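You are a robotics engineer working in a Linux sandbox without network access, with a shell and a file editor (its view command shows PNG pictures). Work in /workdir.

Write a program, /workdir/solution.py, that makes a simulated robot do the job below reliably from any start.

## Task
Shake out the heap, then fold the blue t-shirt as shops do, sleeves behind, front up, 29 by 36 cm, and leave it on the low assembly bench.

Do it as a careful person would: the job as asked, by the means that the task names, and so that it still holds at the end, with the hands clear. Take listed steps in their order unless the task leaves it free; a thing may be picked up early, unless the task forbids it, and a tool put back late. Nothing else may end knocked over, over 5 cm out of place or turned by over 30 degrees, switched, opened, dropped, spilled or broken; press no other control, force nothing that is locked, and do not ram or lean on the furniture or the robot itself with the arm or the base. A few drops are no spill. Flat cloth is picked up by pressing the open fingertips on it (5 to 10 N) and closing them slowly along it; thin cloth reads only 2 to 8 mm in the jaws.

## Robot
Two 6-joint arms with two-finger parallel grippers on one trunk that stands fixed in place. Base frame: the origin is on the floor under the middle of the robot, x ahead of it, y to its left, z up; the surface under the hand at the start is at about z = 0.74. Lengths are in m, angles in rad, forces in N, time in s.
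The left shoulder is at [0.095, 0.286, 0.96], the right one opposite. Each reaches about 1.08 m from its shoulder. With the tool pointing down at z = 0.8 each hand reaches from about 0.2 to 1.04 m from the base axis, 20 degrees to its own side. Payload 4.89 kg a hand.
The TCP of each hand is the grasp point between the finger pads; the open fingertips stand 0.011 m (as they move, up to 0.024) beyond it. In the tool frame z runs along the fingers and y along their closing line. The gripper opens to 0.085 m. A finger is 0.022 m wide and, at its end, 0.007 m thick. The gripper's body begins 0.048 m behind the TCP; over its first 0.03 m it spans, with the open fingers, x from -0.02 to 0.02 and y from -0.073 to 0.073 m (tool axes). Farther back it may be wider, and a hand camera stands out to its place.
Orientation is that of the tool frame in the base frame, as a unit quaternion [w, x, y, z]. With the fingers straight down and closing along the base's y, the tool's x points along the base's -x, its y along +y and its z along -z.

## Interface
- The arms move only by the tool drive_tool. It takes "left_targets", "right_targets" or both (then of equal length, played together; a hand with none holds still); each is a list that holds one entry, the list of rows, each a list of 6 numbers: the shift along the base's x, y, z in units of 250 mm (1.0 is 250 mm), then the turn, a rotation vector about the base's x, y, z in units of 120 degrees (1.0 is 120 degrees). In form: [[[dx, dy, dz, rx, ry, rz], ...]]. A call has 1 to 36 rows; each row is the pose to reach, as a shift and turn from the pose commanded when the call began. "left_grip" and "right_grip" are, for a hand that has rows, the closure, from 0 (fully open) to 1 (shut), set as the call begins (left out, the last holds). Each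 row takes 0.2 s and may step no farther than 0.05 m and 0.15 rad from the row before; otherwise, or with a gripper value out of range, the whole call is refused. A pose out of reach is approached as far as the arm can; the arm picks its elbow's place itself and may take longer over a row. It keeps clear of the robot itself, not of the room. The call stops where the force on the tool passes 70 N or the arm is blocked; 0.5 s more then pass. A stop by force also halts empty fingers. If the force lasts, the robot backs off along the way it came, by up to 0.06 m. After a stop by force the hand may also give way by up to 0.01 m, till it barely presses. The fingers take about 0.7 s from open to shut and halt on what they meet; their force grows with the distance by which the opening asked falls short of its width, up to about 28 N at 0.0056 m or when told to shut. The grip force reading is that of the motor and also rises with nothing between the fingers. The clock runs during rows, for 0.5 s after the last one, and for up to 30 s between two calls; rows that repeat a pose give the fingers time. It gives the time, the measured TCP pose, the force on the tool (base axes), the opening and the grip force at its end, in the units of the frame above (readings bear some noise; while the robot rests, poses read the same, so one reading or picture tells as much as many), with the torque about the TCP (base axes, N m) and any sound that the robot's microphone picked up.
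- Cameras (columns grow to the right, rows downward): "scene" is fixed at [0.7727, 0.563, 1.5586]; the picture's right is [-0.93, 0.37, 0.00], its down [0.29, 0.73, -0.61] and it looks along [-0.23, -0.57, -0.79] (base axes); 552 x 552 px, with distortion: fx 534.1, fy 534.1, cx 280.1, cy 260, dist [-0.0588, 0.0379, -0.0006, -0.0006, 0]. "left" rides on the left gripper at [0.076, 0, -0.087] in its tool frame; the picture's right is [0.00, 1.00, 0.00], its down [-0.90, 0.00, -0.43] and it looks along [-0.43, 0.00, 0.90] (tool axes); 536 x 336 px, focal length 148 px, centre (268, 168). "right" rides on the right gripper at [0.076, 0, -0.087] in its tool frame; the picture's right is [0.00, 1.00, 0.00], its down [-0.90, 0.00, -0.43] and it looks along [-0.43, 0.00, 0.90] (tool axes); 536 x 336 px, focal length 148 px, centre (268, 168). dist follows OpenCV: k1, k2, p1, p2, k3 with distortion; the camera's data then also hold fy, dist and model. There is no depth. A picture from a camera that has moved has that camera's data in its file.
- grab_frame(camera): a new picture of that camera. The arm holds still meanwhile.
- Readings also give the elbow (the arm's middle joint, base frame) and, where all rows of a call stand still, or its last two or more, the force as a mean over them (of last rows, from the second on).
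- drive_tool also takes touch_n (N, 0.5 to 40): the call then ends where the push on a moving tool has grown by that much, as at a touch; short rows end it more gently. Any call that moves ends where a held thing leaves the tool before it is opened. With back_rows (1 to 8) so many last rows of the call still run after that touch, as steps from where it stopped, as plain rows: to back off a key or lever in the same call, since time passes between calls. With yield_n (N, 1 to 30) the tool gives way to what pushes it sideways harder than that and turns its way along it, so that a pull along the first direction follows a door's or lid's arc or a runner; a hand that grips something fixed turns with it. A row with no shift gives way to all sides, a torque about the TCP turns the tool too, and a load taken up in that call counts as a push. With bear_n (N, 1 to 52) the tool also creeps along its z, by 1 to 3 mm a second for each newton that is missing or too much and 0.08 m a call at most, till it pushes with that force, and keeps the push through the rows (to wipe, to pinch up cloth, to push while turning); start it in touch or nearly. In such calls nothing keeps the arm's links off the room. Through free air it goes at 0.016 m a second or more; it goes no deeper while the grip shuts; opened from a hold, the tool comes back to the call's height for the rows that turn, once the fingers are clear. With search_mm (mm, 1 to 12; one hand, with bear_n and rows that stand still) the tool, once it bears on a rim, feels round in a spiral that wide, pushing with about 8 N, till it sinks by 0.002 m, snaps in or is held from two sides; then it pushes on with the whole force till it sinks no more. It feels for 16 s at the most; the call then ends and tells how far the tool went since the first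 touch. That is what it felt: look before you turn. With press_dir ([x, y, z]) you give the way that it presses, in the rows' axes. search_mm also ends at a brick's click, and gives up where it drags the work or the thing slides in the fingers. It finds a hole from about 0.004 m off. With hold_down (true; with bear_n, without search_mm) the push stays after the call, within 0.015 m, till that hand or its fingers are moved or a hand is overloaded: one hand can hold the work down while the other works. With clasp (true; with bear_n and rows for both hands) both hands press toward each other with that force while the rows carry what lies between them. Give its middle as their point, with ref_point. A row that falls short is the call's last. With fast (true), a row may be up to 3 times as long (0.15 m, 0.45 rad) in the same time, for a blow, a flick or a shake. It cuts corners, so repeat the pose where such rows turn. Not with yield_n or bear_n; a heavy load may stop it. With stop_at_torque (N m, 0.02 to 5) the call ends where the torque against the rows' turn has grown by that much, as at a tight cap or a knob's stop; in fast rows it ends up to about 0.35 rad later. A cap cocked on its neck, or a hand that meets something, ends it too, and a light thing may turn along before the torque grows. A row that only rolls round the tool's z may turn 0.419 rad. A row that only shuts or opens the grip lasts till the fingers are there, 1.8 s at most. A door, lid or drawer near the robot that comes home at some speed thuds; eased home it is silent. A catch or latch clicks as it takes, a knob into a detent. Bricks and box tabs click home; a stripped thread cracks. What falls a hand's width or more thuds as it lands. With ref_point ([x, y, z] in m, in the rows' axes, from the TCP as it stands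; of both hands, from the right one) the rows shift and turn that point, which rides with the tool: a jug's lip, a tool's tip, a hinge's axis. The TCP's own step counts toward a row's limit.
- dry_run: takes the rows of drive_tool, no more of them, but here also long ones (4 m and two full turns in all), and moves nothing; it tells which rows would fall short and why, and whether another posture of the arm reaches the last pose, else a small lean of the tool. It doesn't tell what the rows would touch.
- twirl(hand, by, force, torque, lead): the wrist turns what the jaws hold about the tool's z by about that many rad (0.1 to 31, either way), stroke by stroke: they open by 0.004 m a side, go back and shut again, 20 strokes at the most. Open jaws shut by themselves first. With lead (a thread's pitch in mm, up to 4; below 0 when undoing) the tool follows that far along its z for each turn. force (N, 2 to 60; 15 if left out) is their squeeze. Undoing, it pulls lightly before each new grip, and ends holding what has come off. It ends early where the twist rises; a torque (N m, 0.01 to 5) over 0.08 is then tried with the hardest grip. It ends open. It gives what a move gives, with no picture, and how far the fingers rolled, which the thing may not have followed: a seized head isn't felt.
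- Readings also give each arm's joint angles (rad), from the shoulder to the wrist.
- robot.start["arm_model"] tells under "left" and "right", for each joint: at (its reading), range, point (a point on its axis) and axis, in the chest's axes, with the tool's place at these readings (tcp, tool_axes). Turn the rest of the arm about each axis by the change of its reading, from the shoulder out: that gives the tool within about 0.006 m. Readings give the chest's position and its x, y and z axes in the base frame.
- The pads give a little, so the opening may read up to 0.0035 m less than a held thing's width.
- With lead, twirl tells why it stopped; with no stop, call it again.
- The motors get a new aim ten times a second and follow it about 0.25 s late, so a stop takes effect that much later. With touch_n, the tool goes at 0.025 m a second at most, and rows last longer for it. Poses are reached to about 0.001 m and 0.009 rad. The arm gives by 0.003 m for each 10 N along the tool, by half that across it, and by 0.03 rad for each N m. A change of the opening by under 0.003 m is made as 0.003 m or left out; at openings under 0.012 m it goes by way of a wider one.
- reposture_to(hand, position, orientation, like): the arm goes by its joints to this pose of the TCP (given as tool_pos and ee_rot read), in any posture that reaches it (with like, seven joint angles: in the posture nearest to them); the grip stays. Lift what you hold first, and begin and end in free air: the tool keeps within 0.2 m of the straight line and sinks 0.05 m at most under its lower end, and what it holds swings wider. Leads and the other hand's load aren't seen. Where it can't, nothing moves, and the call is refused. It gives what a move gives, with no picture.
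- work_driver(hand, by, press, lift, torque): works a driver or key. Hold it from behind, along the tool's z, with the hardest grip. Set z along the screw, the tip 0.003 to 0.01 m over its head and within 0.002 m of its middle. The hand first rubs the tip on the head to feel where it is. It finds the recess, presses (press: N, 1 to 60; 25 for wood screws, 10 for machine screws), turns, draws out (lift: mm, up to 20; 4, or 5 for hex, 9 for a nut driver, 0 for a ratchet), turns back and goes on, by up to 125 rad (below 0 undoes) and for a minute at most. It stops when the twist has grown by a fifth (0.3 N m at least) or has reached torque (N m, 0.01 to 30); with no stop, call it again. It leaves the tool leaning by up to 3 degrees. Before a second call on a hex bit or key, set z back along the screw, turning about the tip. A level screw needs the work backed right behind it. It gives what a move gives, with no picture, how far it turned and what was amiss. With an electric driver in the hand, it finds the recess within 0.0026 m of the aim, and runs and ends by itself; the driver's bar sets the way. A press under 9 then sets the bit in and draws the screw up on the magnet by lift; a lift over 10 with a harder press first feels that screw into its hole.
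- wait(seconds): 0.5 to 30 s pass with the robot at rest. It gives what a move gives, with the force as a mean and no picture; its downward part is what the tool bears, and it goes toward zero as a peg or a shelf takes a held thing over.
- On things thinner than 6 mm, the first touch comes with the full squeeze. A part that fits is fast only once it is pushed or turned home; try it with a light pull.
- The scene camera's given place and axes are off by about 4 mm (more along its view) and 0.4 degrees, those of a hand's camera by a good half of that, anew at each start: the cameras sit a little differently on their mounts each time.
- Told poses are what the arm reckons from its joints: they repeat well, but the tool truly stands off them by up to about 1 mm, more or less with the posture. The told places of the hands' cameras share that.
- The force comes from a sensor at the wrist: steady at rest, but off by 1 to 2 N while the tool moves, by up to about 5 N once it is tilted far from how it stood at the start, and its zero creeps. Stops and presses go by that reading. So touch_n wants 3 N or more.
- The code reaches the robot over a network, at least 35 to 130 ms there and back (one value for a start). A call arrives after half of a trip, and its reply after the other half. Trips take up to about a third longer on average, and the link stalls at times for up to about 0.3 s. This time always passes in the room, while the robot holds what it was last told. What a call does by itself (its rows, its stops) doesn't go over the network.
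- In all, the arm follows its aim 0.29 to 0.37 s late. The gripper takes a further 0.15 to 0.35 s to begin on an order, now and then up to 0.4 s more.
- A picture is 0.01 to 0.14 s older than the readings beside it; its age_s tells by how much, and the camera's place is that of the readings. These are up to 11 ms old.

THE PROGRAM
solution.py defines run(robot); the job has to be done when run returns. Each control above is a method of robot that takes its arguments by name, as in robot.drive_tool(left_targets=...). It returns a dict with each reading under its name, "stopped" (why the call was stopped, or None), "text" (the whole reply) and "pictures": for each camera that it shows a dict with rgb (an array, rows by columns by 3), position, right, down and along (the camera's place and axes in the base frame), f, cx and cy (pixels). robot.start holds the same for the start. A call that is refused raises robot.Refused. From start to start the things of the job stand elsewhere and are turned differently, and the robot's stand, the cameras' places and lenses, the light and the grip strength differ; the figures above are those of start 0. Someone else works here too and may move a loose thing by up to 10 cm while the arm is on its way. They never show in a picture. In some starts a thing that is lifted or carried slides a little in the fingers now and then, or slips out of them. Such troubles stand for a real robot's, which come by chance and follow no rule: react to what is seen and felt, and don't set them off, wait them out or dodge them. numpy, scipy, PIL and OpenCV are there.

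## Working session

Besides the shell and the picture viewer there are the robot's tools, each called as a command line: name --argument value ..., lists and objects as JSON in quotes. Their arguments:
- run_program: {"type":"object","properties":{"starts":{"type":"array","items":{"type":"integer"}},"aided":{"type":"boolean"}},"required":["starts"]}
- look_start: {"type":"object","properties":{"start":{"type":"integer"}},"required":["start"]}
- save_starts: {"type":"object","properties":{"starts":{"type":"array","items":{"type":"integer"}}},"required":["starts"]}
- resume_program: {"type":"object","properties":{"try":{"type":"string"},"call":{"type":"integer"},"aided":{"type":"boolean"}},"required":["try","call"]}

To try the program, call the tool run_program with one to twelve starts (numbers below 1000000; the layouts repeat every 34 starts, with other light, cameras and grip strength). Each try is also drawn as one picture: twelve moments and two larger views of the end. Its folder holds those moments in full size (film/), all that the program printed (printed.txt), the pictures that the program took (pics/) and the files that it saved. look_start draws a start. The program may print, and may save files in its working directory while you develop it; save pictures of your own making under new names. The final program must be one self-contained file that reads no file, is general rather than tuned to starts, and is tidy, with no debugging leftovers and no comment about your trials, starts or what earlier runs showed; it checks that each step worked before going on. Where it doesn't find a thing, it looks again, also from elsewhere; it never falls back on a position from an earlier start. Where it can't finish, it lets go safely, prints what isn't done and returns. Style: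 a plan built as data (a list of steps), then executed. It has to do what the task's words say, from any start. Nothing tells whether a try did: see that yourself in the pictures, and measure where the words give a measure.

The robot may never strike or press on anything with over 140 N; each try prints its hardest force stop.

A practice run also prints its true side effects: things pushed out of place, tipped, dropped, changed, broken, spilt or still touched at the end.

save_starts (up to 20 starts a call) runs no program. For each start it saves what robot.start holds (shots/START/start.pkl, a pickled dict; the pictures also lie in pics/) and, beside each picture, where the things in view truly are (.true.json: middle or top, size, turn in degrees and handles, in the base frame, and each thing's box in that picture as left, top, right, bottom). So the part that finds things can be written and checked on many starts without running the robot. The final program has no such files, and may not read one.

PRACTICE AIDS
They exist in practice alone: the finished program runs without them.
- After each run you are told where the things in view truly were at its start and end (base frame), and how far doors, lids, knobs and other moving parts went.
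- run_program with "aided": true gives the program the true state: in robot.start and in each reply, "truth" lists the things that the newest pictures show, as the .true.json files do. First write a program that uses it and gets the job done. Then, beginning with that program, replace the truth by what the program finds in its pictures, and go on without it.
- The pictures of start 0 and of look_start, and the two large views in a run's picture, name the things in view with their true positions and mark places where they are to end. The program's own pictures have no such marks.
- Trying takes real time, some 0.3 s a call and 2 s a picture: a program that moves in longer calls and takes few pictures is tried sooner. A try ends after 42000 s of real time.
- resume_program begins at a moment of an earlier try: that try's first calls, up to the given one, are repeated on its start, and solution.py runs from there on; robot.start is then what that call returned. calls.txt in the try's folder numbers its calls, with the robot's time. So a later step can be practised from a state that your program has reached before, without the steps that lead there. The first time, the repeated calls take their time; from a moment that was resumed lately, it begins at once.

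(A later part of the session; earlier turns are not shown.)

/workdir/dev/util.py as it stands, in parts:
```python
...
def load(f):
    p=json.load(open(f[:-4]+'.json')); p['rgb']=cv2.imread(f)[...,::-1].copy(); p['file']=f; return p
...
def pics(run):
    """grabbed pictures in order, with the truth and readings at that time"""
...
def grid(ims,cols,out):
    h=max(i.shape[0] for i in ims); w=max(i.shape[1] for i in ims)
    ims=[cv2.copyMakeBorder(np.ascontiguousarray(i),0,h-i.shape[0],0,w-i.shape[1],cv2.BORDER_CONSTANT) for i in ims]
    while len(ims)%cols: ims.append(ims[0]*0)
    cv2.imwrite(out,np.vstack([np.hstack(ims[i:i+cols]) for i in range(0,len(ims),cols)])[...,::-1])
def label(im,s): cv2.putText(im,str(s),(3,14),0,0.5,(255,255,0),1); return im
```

View /workdir/v/a.png

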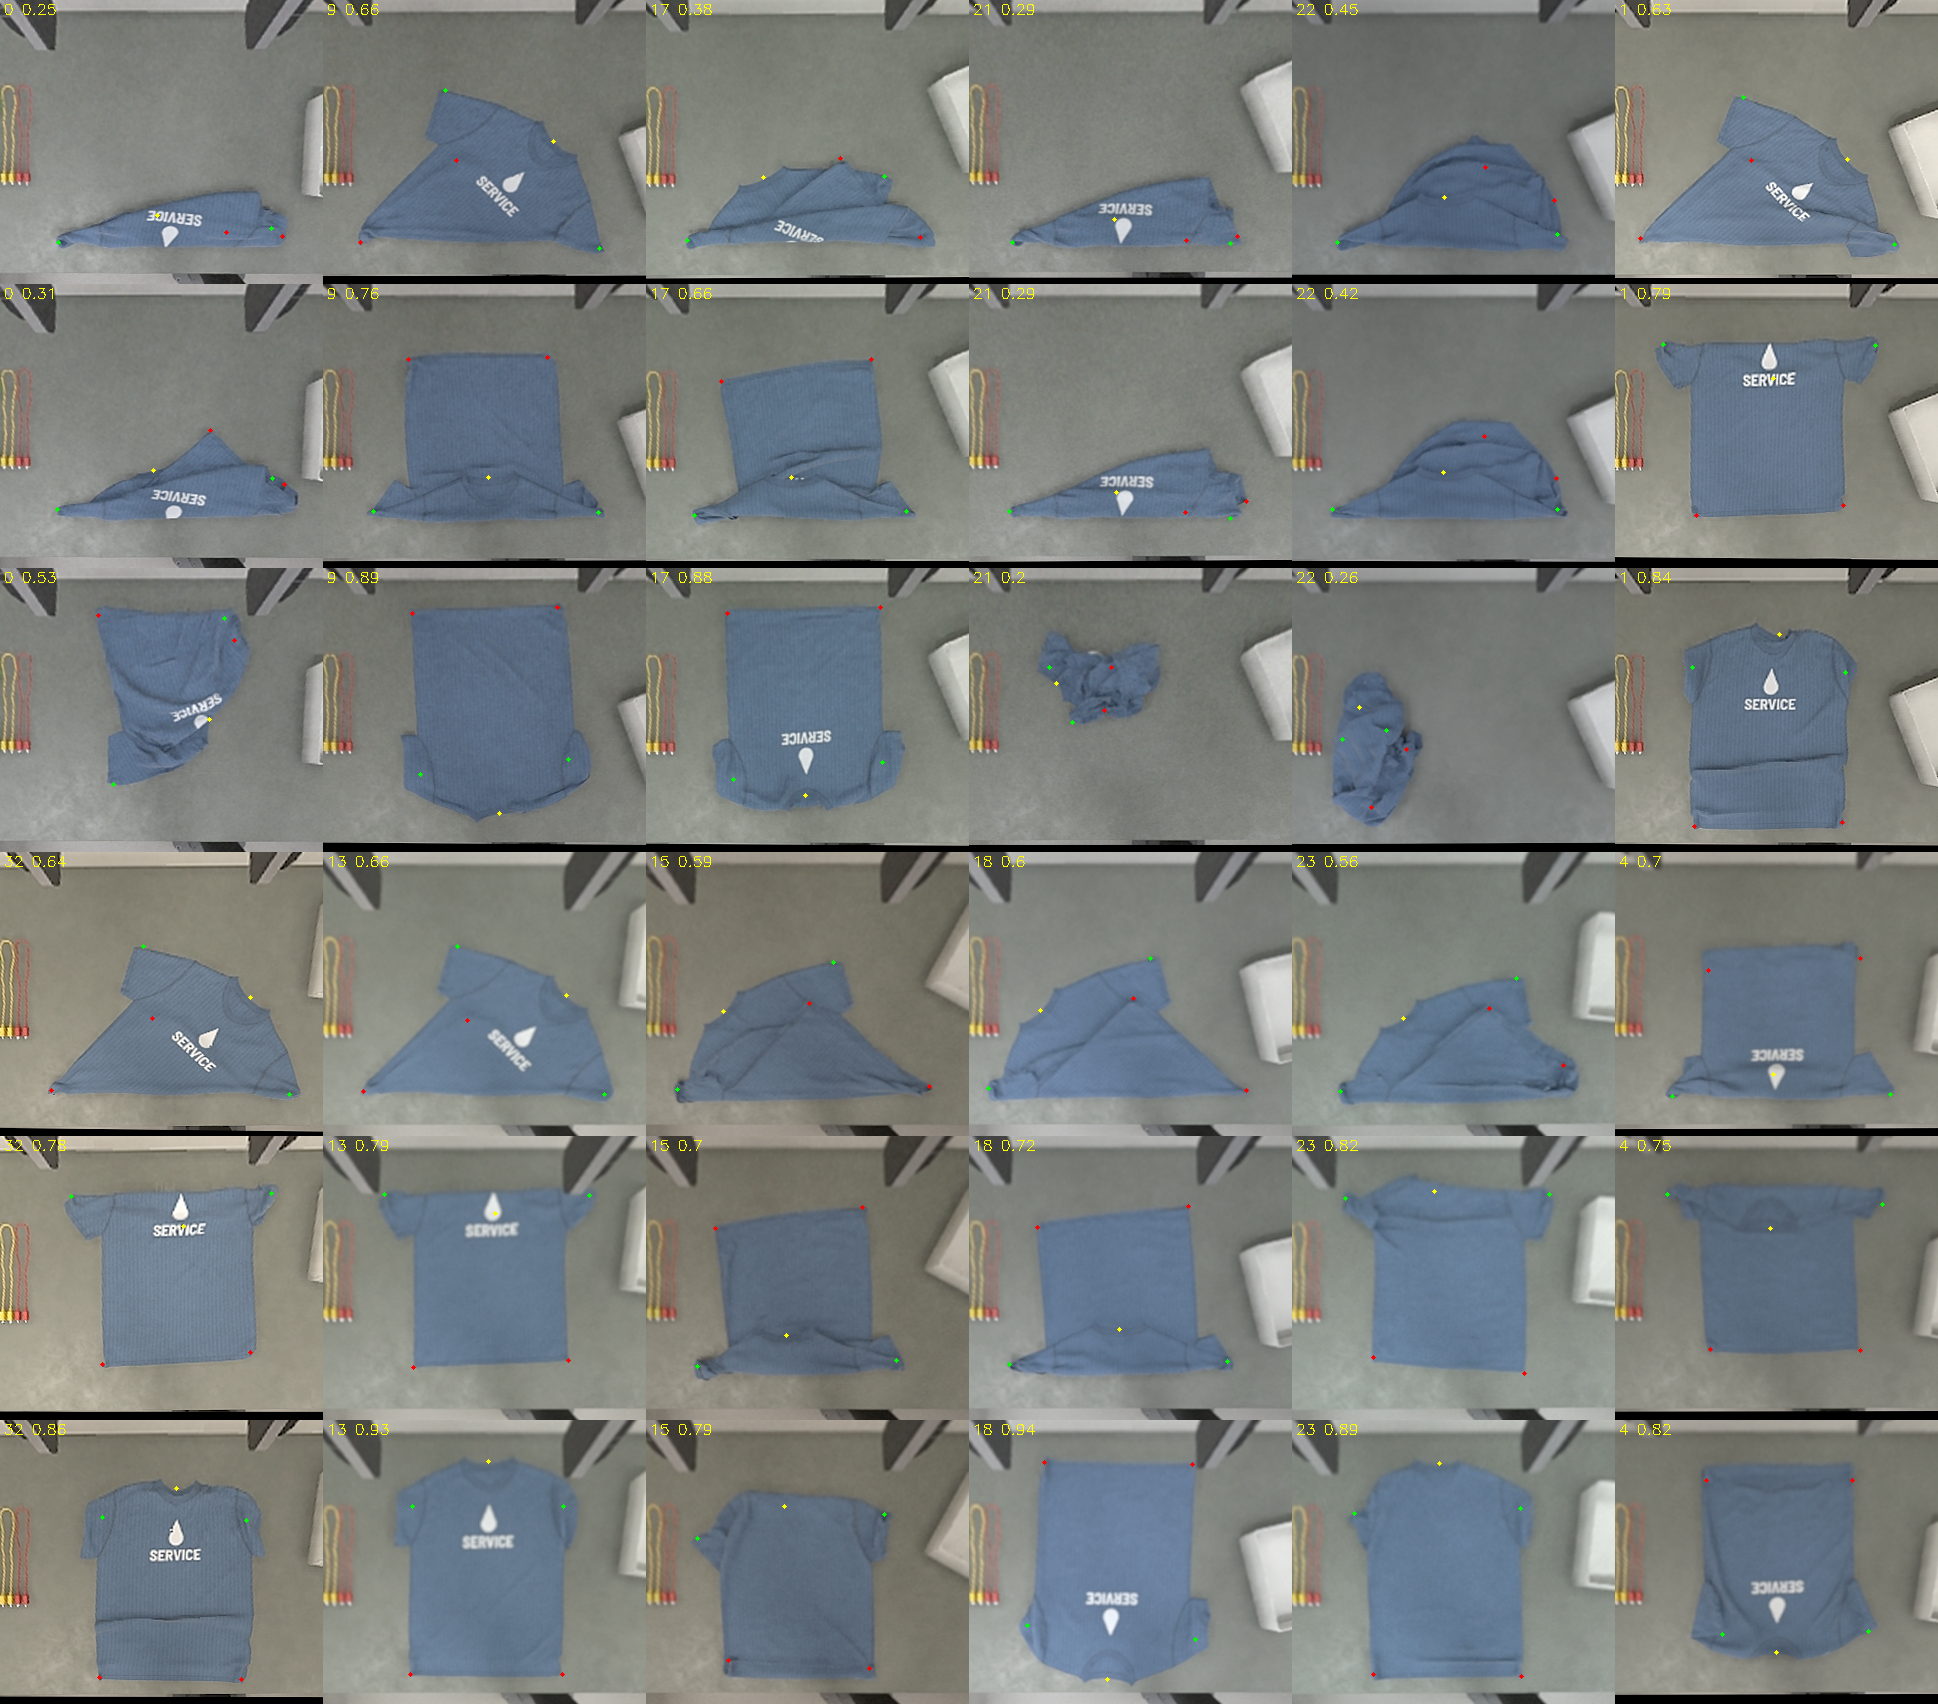

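```bash
cd /workdir; cat > dev/v5b.py <<'E'
import sys; sys.path.insert(0,'dev'); from util import *
ims=[];air=[]
for s in [0,9,17,21,22,1,32,13,15,18,23,4]:
    run=f'runs/005_start{s}'; P=pics(run); p=[p for p in P if p['n']==12][0]; R=np.array(p['st']['right_tool_pos'])
    im,f=top(p,(R[0]+0.03,R[1]+0.25),half=(0.15,0.24),res=0.0015)
    t=p['truth']
    for i,q in enumerate(t['own_corners']+[t['neck']]): cv2.circle(im,f(q),2,[(255,0,0),(255,0,0),(0,255,0),(0,255,0),(255,255,0)][i],-1)
    ims.append(label(im,f"{s}"))
    if s in (9,13,18):
        for n in (53,54,55):
            p=[p for p in P if p['n']==n][0]; im=p['rgb']
            if n==55: im=cv2.resize(im,(336,336))
            air.append(label(im.copy(),f'{s} {p["cam"]}'))
grid(ims,6,'v/a.png'); grid(air,3,'v/b.png')
ims=[]
for s,n in ((9,28),(18,60)):
    run=f'runs/005_start{s}'; p=[p for p in pics(run) if p['n']==n][0]; t=p['truth']; print(t)
    c=(0.55,0.36) if s==9 else (0.6,0.42)
    im,f=top(p,c,half=(0.38,0.42),res=0.001); ims.append(im)
grid(ims,2,'v/c.png')
E
python3 dev/v5b.py
```

```text
{'name': 'blue work t-shirt', 'centre': [0.53, 0.327, 0.745], 'corners': [[0.356, -0.036, 0.762], [0.649, 0.037, 0.742], [0.844, 0.465, 0.742], [0.37, 0.716, 0.742]], 'top_z': 0.776, 'own_corners': [[0.372, 0.703, 0.742], [0.626, 0.405, 0.742], [0.356, -0.036, 0.762], [0.843, 0.439, 0.742]], 'lies_open': 0.66, 'neck': [0.685, 0.105, 0.742]}
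{'name': 'blue work t-shirt', 'centre': [0.581, 0.423, 0.745], 'corners': [[0.369, 0.132, 0.75], [0.936, 0.176, 0.755], [0.944, 0.637, 0.752], [0.348, 0.673, 0.745]], 'top_z': 0.773, 'own_corners': [[0.937, 0.177, 0.742], [0.944, 0.637, 0.752], [0.437, 0.688, 0.741], [0.394, 0.168, 0.741]], 'lies_open': 0.94, 'neck': [0.272, 0.441, 0.742]}
```

View /workdir/v/a.png

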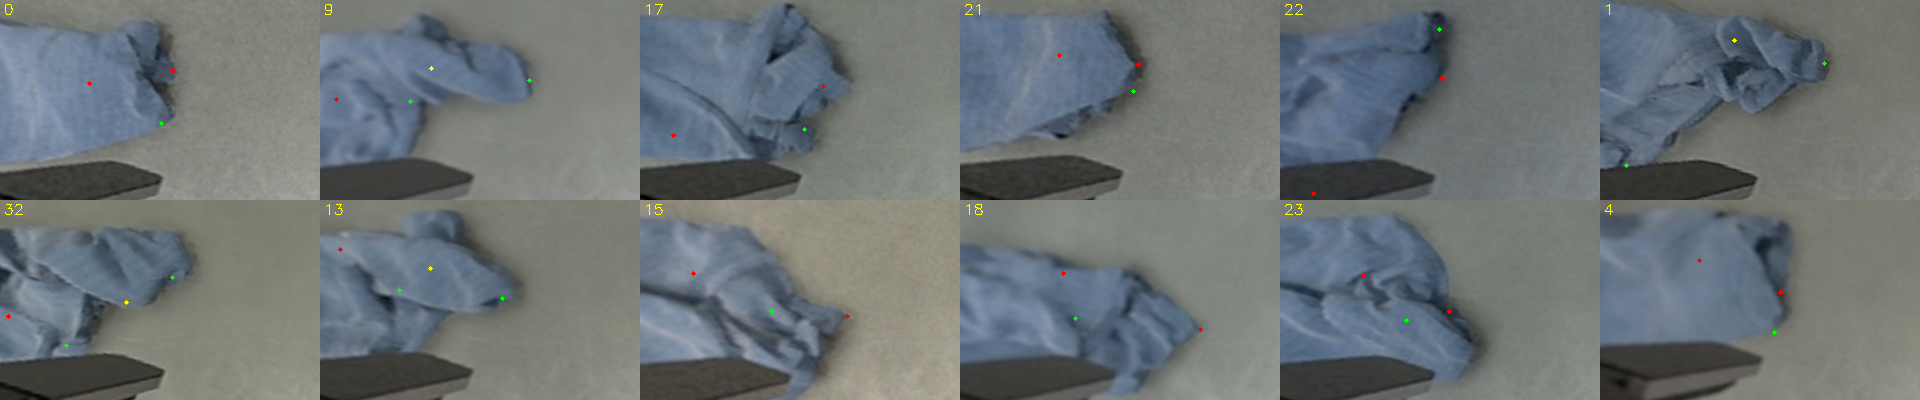

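View /workdir/v/b.png

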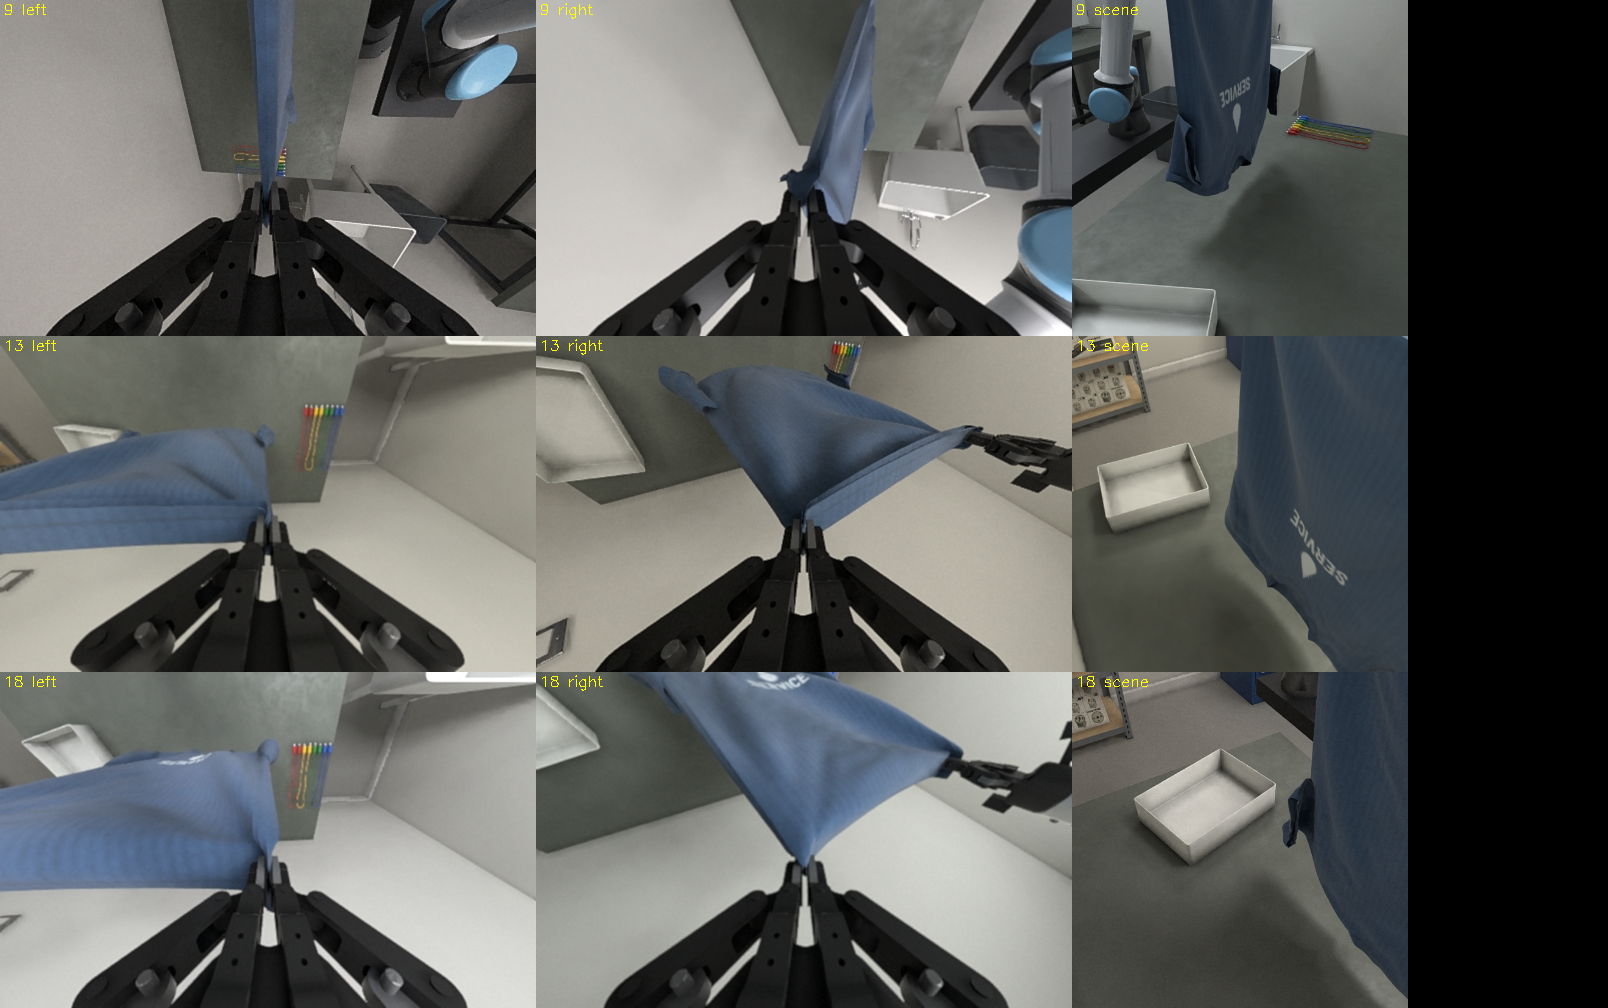

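View /workdir/v/c.png

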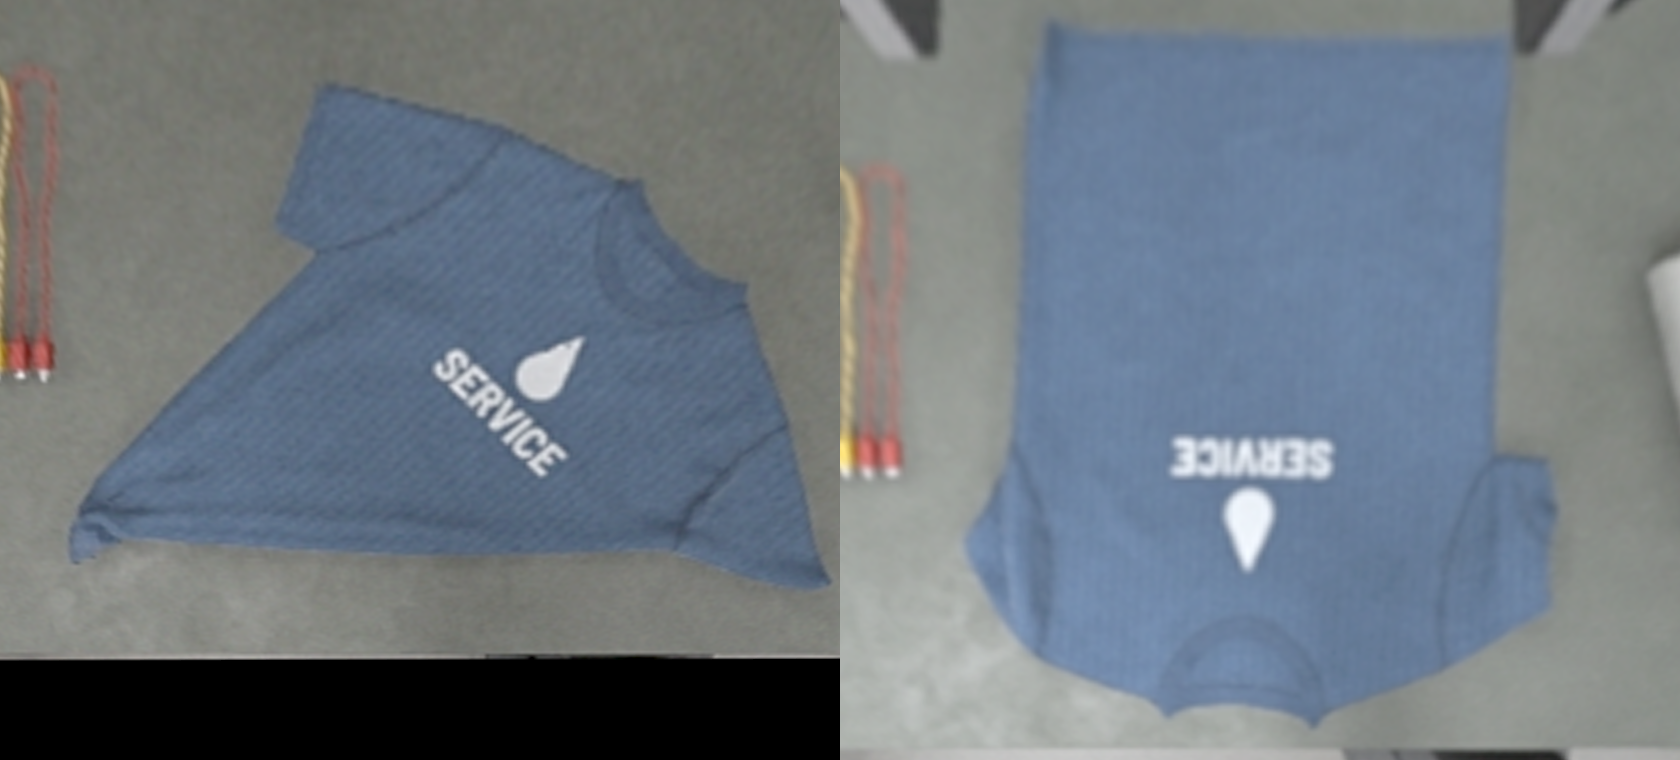

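```bash
cd /workdir; cat > dev/chain.py <<'E'
import numpy as np, cv2
def sim(paths,L=0.66,n=26,mu=0.6,drag=2.0,dts=None,lag=0.12,T=4.2):
    """paths: list of row lists (x,z); batch simulation"""
    B=len(paths); dt=0.001; l=L/n
    ts=np.arange(0,T,dt); H=np.zeros((len(ts),B,2))
    for b,p in enumerate(paths):
        p=np.array(p); t=np.arange(len(p))*(0.2 if dts is None else dts[b])
        for k in range(2): H[:,b,k]=np.interp(ts,t,p[:,k])
    h=H[0].copy(); X=h[:,None]+np.arange(n+1)[None,:,None]*np.array([0,-l]); V=X*0; fr=[]
    w=np.ones(n+1); w[0]=0
    for i in range(len(ts)):
        h+=(H[i]-h)*dt/lag
        t=np.gradient(X,axis=1); t/=np.linalg.norm(t,axis=2,keepdims=True)+1e-9; nr=t[...,::-1]*[1,-1]; vn=(V*nr).sum(2,keepdims=True)
        V-=dt*(drag*np.abs(vn)*vn*nr+0.3*V); V[...,1]-=9.81*dt
        c=X[:,:-2]-2*X[:,1:-1]+X[:,2:]; k=9.81*0.028**3/l**4
        V[:,:-2]-=dt*k*c; V[:,2:]-=dt*k*c; V[:,1:-1]+=2*dt*k*c
        P=X+dt*V; P[:,0]=h
        for it in range(4):
            for o in (0,1):
                a=np.arange(o,n,2); d=P[:,a+1]-P[:,a]; m=np.linalg.norm(d,axis=2,keepdims=True); e=d*(m-l)/m/(w[a]+w[a+1])[None,:,None]
                P[:,a]+=e*w[a][None,:,None]; P[:,a+1]-=e*w[a+1][None,:,None]
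        pen=np.maximum(-P[...,1],0); P[...,1]+=pen; s=P[...,0]-X[...,0]; P[...,0]-=np.clip(s,-mu*pen,mu*pen)
        V=(P-X)/dt; X=P
        if i%100==0: fr.append(X.copy())
    return np.array(fr)
def draw(fr,names,out,cols=6):
    ims=[]
    for b in range(fr.shape[1]):
        im=np.full((220,300,3),255,np.uint8)
        for k,X in enumerate(fr[:,b]):
            cv2.polylines(im,[np.c_[(X[:,0]-0.2)*280,210-X[:,1]*280].astype(np.int32)],False,(int(255-k*6),80,int(k*6)),1,cv2.LINE_AA)
        cv2.putText(im,f'{names[b]} {fr[-1,b,-1,0]:.2f}/{fr[:,b,-1,0].max():.2f}',(3,12),0,0.4,(0,0,0)); ims.append(im)
    while len(ims)%cols: ims.append(ims[0]*0)
    cv2.imwrite(out,np.vstack([np.hstack(ims[i:i+cols]) for i in range(0,len(ims),cols)]))
if __name__=='__main__':
    def seg(a,b,n): return [tuple(np.array(a)+(np.array(b)-a)*(i+1)/n) for i in range(n)]
    P=[];N=[];D=[]
    for name,mid in (('A',[(0.8,0.58),(0.75,0.46),(0.68,0.35)]),('B',[(0.8,0.66),(0.79,0.53),(0.74,0.40)]),('C',[(0.76,0.58),(0.70,0.47),(0.63,0.36)])):
      for nout in (3,4):
        for dt in (0.2,0.24,0.3):
            p=[(0.38,0.69)]+seg((0.38,0.69),(0.8,0.69),nout)+mid; p+=seg(p[-1],(0.45,0.1),4)+seg((0.45,0.1),(0.37,0.03),2)
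            P.append(p); N.append(f'{name} n{nout} dt{dt}'); D.append(dt)
    draw(sim(P,dts=D),N,'v/a.png')
E
time python3 dev/chain.py; grep -E 'spread/go|shake' runs/005_start{13,18,9}/log.txt | cut -c1-80 | head -3; python3 - <<'E'
import pickle,numpy as np
rec=pickle.load(open('/workdir/runs/005_start13/rec.pkl','rb')); t=0
for n,name,kw,res in rec[1:]:
    if name=='drive_tool' and kw.get('fast'):
        rows=np.array((kw.get('left_targets') or kw.get('right_targets'))[0]); st=np.linalg.norm(np.diff(np.r_[[[0,0,0]],rows[:,:3]],axis=0),axis=1)*.25
        print(n,len(rows),'dur',round(res['time_s']-t,2),'excess',round(res['time_s']-t-.2*len(rows)-.5,2),'maxstep',st.max().round(3), 'grip' if 'left_grip' in kw or 'right_grip' in kw else '')
    t=res.get('time_s',t)
E
```

```text
runs/005_start13/log.txt:9 [718] t=16.5 shake n=8 L(0.505 0.083 1.659) w5.0 F(1.
runs/005_start13/log.txt:18 [1616] t=32.1 spread/go n=8 L(0.549 0.689 1.289) w5.
runs/005_start13/log.txt:24 [2566] t=42.1 spread/go n=17 L(0.335 0.724 0.775) w5
1 4 dur 2.0 excess 0.7 maxstep 0.098 grip
4 8 dur 2.8 excess 0.7 maxstep 0.114 grip
7 2 dur 1.3 excess 0.4 maxstep 0.04 
8 11 dur 3.2 excess 0.5 maxstep 0.08 
9 8 dur 3.3 excess 1.2 maxstep 0.12 
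11 14 dur 4.6 excess 1.3 maxstep 0.067 
14 6 dur 2.2 excess 0.5 maxstep 0.094 grip
17 2 dur 2.1 excess 1.2 maxstep 0.04 
18 8 dur 3.2 excess 1.1 maxstep 0.022 
20 9 dur 2.6 excess 0.3 maxstep 0.1 
24 17 dur 4.5 excess 0.6 maxstep 0.079 
26 2 dur 1.2 excess 0.3 maxstep 0.06 
27 5 dur 2.0 excess 0.5 maxstep 0.124 grip
30 9 dur 2.8 excess 0.5 maxstep 0.088 grip
33 2 dur 2.0 excess 1.1 maxstep 0.04 
34 9 dur 3.4 excess 1.1 maxstep 0.082 
36 9 dur 2.7 excess 0.4 maxstep 0.1 
40 20 dur 5.1 excess 0.6 maxstep 0.079 
42 2 dur 1.1 excess 0.2 maxstep 0.06 
43 6 dur 2.8 excess 1.1 maxstep 0.1 grip
46 8 dur 2.7 excess 0.6 maxstep 0.114 grip
49 2 dur 1.3 excess 0.4 maxstep 0.04 
50 9 dur 2.6 excess 0.3 maxstep 0.082 
52 9 dur 3.0 excess 0.7 maxstep 0.1 
56 21 dur 5.4 excess 0.7 maxstep 0.062 
58 2 dur 1.1 excess 0.2 maxstep 0.06 
59 5 dur 2.0 excess 0.5 maxstep 0.115 grip
62 3 dur 1.7 excess 0.6 maxstep 0.099 
64 3 dur 1.5 excess 0.4 maxstep 0.1 
real	0m1.780s
user	0m1.791s
sys	0m0.024s
```

View /workdir/v/a.png

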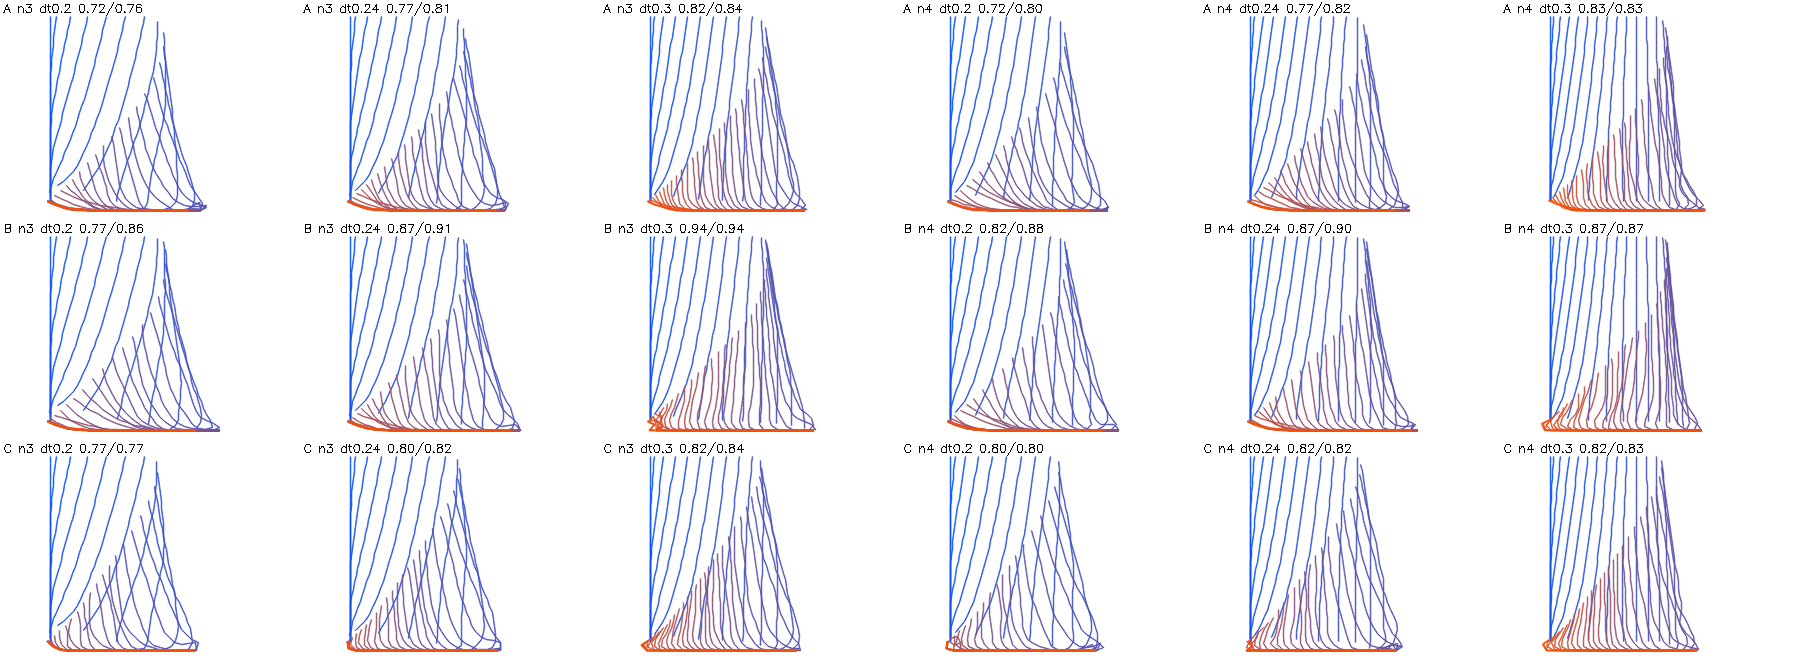

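```bash
cd /workdir; cat > dev/chain2.py <<'E'
import sys; sys.path.insert(0,'dev'); from chain import *
def seg(a,b,n): return [tuple(np.array(a)+(np.array(b)-a)*(i+1)/n) for i in range(n)]
P=[];N=[];D=[]
for x1,nout in ((0.38,3),(0.32,4),(0.42,3),(0.5,3)):
  for name,mid in (('d1',[(0.8,0.68),(0.8,0.66),(0.8,0.55),(0.77,0.44)]),('d2',[(0.8,0.68),(0.8,0.68),(0.8,0.62),(0.78,0.50)]),('d3',[(0.8,0.68),(0.8,0.66),(0.77,0.56),(0.72,0.45)]),('d4',[(0.8,0.68),(0.8,0.60),(0.8,0.50),(0.77,0.42)])):
        for dt in (0.2,0.23,0.27):
            p=[(x1,0.69)]+seg((x1,0.69),(0.8,0.69),nout)+mid; p+=seg(p[-1],(0.40,0.15),5)+seg((0.40,0.15),(0.30,0.03),3)
            P.append(p); N.append(f'{x1} {name} n{nout} {dt}'); D.append(dt)
for drag in (0.5,2.5):
    fr=sim(P,dts=D,drag=drag,T=4.8)
    print(drag); print(np.c_[fr[:,:,-1,0].max(0).reshape(-1,3),fr[-1,:,-1,0].reshape(-1,3)].round(2))
E
python3 dev/chain2.py
```

```text
0.5
[[1.11 1.08 1.04 0.96 0.95 0.8 ]
 [1.11 1.07 1.03 0.96 0.85 0.75]
 [1.11 1.08 1.04 0.96 0.92 0.8 ]
 [1.12 1.09 1.04 0.96 0.96 0.93]
 [1.07 1.02 0.94 0.96 0.9  0.75]
 [1.07 1.02 0.93 0.91 0.75 0.7 ]
 [1.07 1.02 0.94 0.96 0.89 0.8 ]
 [1.08 1.03 0.94 0.96 0.96 0.85]
 [1.09 1.06 1.02 0.96 0.95 0.8 ]
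 [1.08 1.05 1.01 0.96 0.85 0.75]
 [1.09 1.06 1.02 0.96 0.93 0.8 ]
 [1.1  1.07 1.02 0.96 0.96 0.93]
 [1.04 1.01 0.98 0.96 0.95 0.8 ]
 [1.04 1.01 0.97 0.96 0.88 0.75]
 [1.04 1.01 0.98 0.96 0.93 0.86]
 [1.05 1.02 0.98 0.96 0.96 0.93]]
2.5
[[1.01 0.98 0.96 0.96 0.96 0.91]
 [0.99 0.97 0.96 0.96 0.92 0.8 ]
 [1.   0.98 0.96 0.96 0.96 0.91]
 [0.89 0.93 0.97 0.8  0.85 0.96]
 [0.99 0.96 0.92 0.96 0.94 0.8 ]
 [0.98 0.96 0.92 0.95 0.89 0.8 ]
 [0.99 0.96 0.92 0.96 0.94 0.88]
 [0.91 0.94 0.93 0.8  0.91 0.86]
 [1.   0.97 0.95 0.96 0.96 0.85]
 [0.98 0.97 0.95 0.96 0.92 0.8 ]
 [0.99 0.97 0.95 0.96 0.96 0.9 ]
 [0.89 0.93 0.96 0.8  0.85 0.95]
 [0.97 0.95 0.93 0.96 0.95 0.85]
 [0.96 0.95 0.93 0.95 0.91 0.8 ]
 [0.97 0.95 0.93 0.96 0.94 0.89]
 [0.88 0.91 0.93 0.8  0.85 0.85]]
```

```bash
cd /workdir; ls; ls runs src dev; cat src/a_head.py src/b_kin.py src/c_motion.py
```

```text
dev
pics
runs
shots
solution.py
src
start0
v
dev:
chain.py
chain2.py
e1.py
e2.py
e3.py
hang.py
heaps.py
lib0.py
mock0.py
mont.py
overview.py
proxy.py
util.py
v5.py
v5b.py

runs:
003_start0
004_start0
004_start1
004_start3
004_start7
005_start0
005_start1
005_start13
005_start15
005_start17
005_start18
005_start21
005_start22
005_start23
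005_start32
005_start4
005_start9

src:
a_head.py
b_kin.py
c_motion.py
"""Shake out a heaped t-shirt and fold it as shops do: sleeves behind, front up."""
from dataclasses import dataclass

import cv2
import numpy as np
from scipy import ndimage, optimize
from scipy.spatial import cKDTree
from scipy.spatial.transform import Rotation

HANDS = ("left", "right")
BENCH_Z = 0.74
UP = np.array([0.0, 0.0, 1.0])


class Setback(Exception):
    """A step did not have the result that the next one needs."""


# ---------------------------------------------------------------- plane geometry

def unit(v):
    return np.asarray(v, float) / max(np.linalg.norm(v), 1e-9)


def heading(v):
    return float(np.arctan2(v[1], v[0]))


def toward(angle):
    return np.array([np.cos(angle), np.sin(angle)])


def wrap(angle, period=2 * np.pi):
    return (angle + period / 2) % period - period / 2


def above(xy, height):
    """The point at a height over the bench top."""
    return np.array([xy[0], xy[1], BENCH_Z + height])


# ---------------------------------------------------------------- arm geometry

SIDE = {"left": 1.0, "right": -1.0}
ARM_BASE = {hand: np.array([0.06, 0.42 * SIDE[hand], 0.96]) for hand in HANDS}
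UPPER_ARM, FOREARM, WRIST_OFFSET, WRIST_LINK, TOOL_LENGTH = 0.425, 0.3922, 0.1335, 0.0999, 0.2422
FINGERS_DOWN = Rotation.from_matrix(np.diag([-1.0, 1.0, -1.0]))


def tool_turn(yaw=0.0, lean=0.0):
    """Fingers down and closing across the direction yaw, their tips swung toward it by lean."""
    return Rotation.from_euler("ZY", [yaw, -lean]) * FINGERS_DOWN


def posture(hand, position, turn):
    """The wrist's roll and the points along the arm for a tool pose; None if it is not easily reached."""
    mirror = np.array([1.0, SIDE[hand], 1.0])
    tool_x, _, tool_z = turn.as_matrix().T * mirror
    tcp = (position - ARM_BASE[hand]) * mirror
    wrist = tcp - TOOL_LENGTH * tool_z
    radius = np.hypot(wrist[0], wrist[1])
    if radius < WRIST_OFFSET + 0.07:
        return None
    pan = heading(wrist) + np.arcsin(WRIST_OFFSET / radius)
    ahead, aside = np.append(toward(pan), 0.0), np.append(toward(pan + np.pi / 2), 0.0)
    if abs(tool_z @ aside) > 0.92:
        return None
    link = unit((tool_z @ ahead) * UP - tool_z[2] * ahead)
    forearm_end = wrist - WRIST_LINK * link + WRIST_OFFSET * aside
    span = np.linalg.norm(forearm_end)
    roll = np.arctan2(np.linalg.det([link, tool_x, tool_z]), -link @ tool_x)
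    if not 0.19 < span < 0.803 or abs(roll) > 2.9:
        return None
    bend = np.arccos((UPPER_ARM ** 2 + span ** 2 - FOREARM ** 2) / (2 * UPPER_ARM * span))
    slope = np.arctan2(forearm_end[2], forearm_end @ ahead) + bend
    elbow = UPPER_ARM * (np.cos(slope) * ahead + np.sin(slope) * UP)
    chain = [np.zeros(3), -WRIST_OFFSET * aside, elbow - WRIST_OFFSET * aside, elbow, forearm_end,
             wrist - WRIST_LINK * link, wrist, tcp - 0.06 * tool_z]
    return roll, np.array(chain) * mirror + ARM_BASE[hand]


def leaned_to_reach(hand, position, turn):
    """The nearest turn, leaning away from or toward the arm's base, with which a position is reached."""
    axis = np.append(toward(heading(position - ARM_BASE[hand]) - np.pi / 2), 0.0)
    for lean in sorted(np.arange(-12, 37) * 0.05, key=abs):
        leaned = Rotation.from_rotvec(lean * axis) * turn
        if posture(hand, position, leaned):
            return leaned
    return None


def pinch_turn(hand, xy, closing, freedom=0.8):
    """Yaw and lean that put both fingertips on the bench at xy, closing about along a direction."""
    outward = heading(xy - ARM_BASE[hand][:2])
    yaws = [(outward + wrap(closing + side + off - outward), off)
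            for side in (-np.pi / 2, np.pi / 2) for off in np.linspace(-freedom, freedom, 9)]
    options = [(abs(off) + abs(lean) + 0.2 * abs(yaw - outward), yaw, lean)
               for yaw, off in yaws for lean in np.linspace(-0.6, 0.6, 9)]
    for _, yaw, lean in sorted(options):
        if all(posture(hand, above(xy, height), tool_turn(yaw, lean)) for height in (0.02, 0.1)):
            return yaw, lean
    return None


# ---------------------------------------------------------------- moving the hands

ROW_TIME, ROW_SHIFT, ROW_TURN, MAX_ROWS = 0.2, 0.25, np.radians(120), 36
FULL_OPENING, EMPTY_OPENING = 0.085, 0.0012


@dataclass
class Waypoint:
    position: np.ndarray
    turn: Rotation
    speed: float = 0.45


class Arms:
    """Both arms, driven through waypoints in the base frame."""

    def __init__(self, robot):
        self.robot = robot
        self.readings = robot.start

    def position(self, hand):
        return np.array(self.readings[hand + "_tool_pos"], float)

    def turn(self, hand):
        return Rotation.from_quat(np.roll(self.readings[hand + "_ee_rot"], -1))

    def force(self, hand):
        return np.array(self.readings[hand + "_force"], float)

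    def opening(self, hand):
        return self.readings[hand + "_gripper_width"]

    def holds(self, hand):
        return EMPTY_OPENING < self.opening(hand) < 0.025

    def picture(self, camera):
        return self.robot.grab_frame(camera=camera)["pictures"][camera]

    def drive(self, rows, openings=None, **options):
        """One call of drive_tool; gives the reason if it stopped early."""
        for hand in rows:
            options[hand + "_targets"] = [np.asarray(rows[hand], float).tolist()]
        for hand, opening in (openings or {}).items():
            options[hand + "_grip"] = 1.0 - opening / FULL_OPENING
        self.readings = self.robot.drive_tool(**options)
        return self.readings["stopped"]

    def stay(self, hands, rows, opening=None, **options):
        openings = None if opening is None else dict.fromkeys(hands, opening)
        return self.drive({hand: np.zeros((rows, 6)) for hand in hands}, openings, **options)

    def poses_along(self, routes):
        """Row by row, the poses of the hands on routes of equally many waypoints."""
        poses = [{hand: (self.position(hand), self.turn(hand)) for hand in routes}]
        for leg in zip(*routes.values()):
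            goal = {hand: (w.position, w.turn) for hand, w in zip(routes, leg)}
            step = min(w.speed for w in leg) * ROW_TIME
            for pose in between(poses[-1], within_reach(goal), step, 0.3):
                poses += between(poses[-1], within_reach(pose), 0.148, 0.42)
        return poses

    def follow(self, routes, openings=None, **options):
        """Move the hands together through their waypoints; gives the reason if they stopped early."""
        poses = self.poses_along(routes)
        while len(poses) > 1:
            rows = {hand: [] for hand in routes}
            for count, pose in enumerate(poses[1:MAX_ROWS + 1], 1):
                for hand, (position, turn) in poses[0].items():
                    rows[hand].append(np.r_[(pose[hand][0] - position) / ROW_SHIFT,
                                            (pose[hand][1] * turn.inv()).as_rotvec() / ROW_TURN])
                if any(np.linalg.norm(rows[hand][-1][3:]) > 1.2 for hand in routes):
                    break
            stopped = self.drive(rows, openings, fast="touch_n" not in options, **options)
            if stopped:
                return stopped
            poses, openings = poses[count:], None
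        return None


def within_reach(poses):
    reached = {}
    for hand, (position, turn) in poses.items():
        leaned = leaned_to_reach(hand, position, turn)
        reached[hand] = (position, turn if leaned is None else leaned)
    return reached


def between(start, goal, step, turn_step):
    """Evenly spaced poses of the hands after start, up to and with goal."""
    shifts = {hand: goal[hand][0] - start[hand][0] for hand in goal}
    turns = {hand: (goal[hand][1] * start[hand][1].inv()).as_rotvec() for hand in goal}
    count = int(np.ceil(max(max(np.linalg.norm(shifts[hand]) / step, np.linalg.norm(turns[hand]) / turn_step, 1)
                            for hand in goal)))
    return [{hand: (start[hand][0] + part * shifts[hand], Rotation.from_rotvec(part * turns[hand]) * start[hand][1])
             for hand in goal} for part in np.arange(1, count + 1) / count]
```

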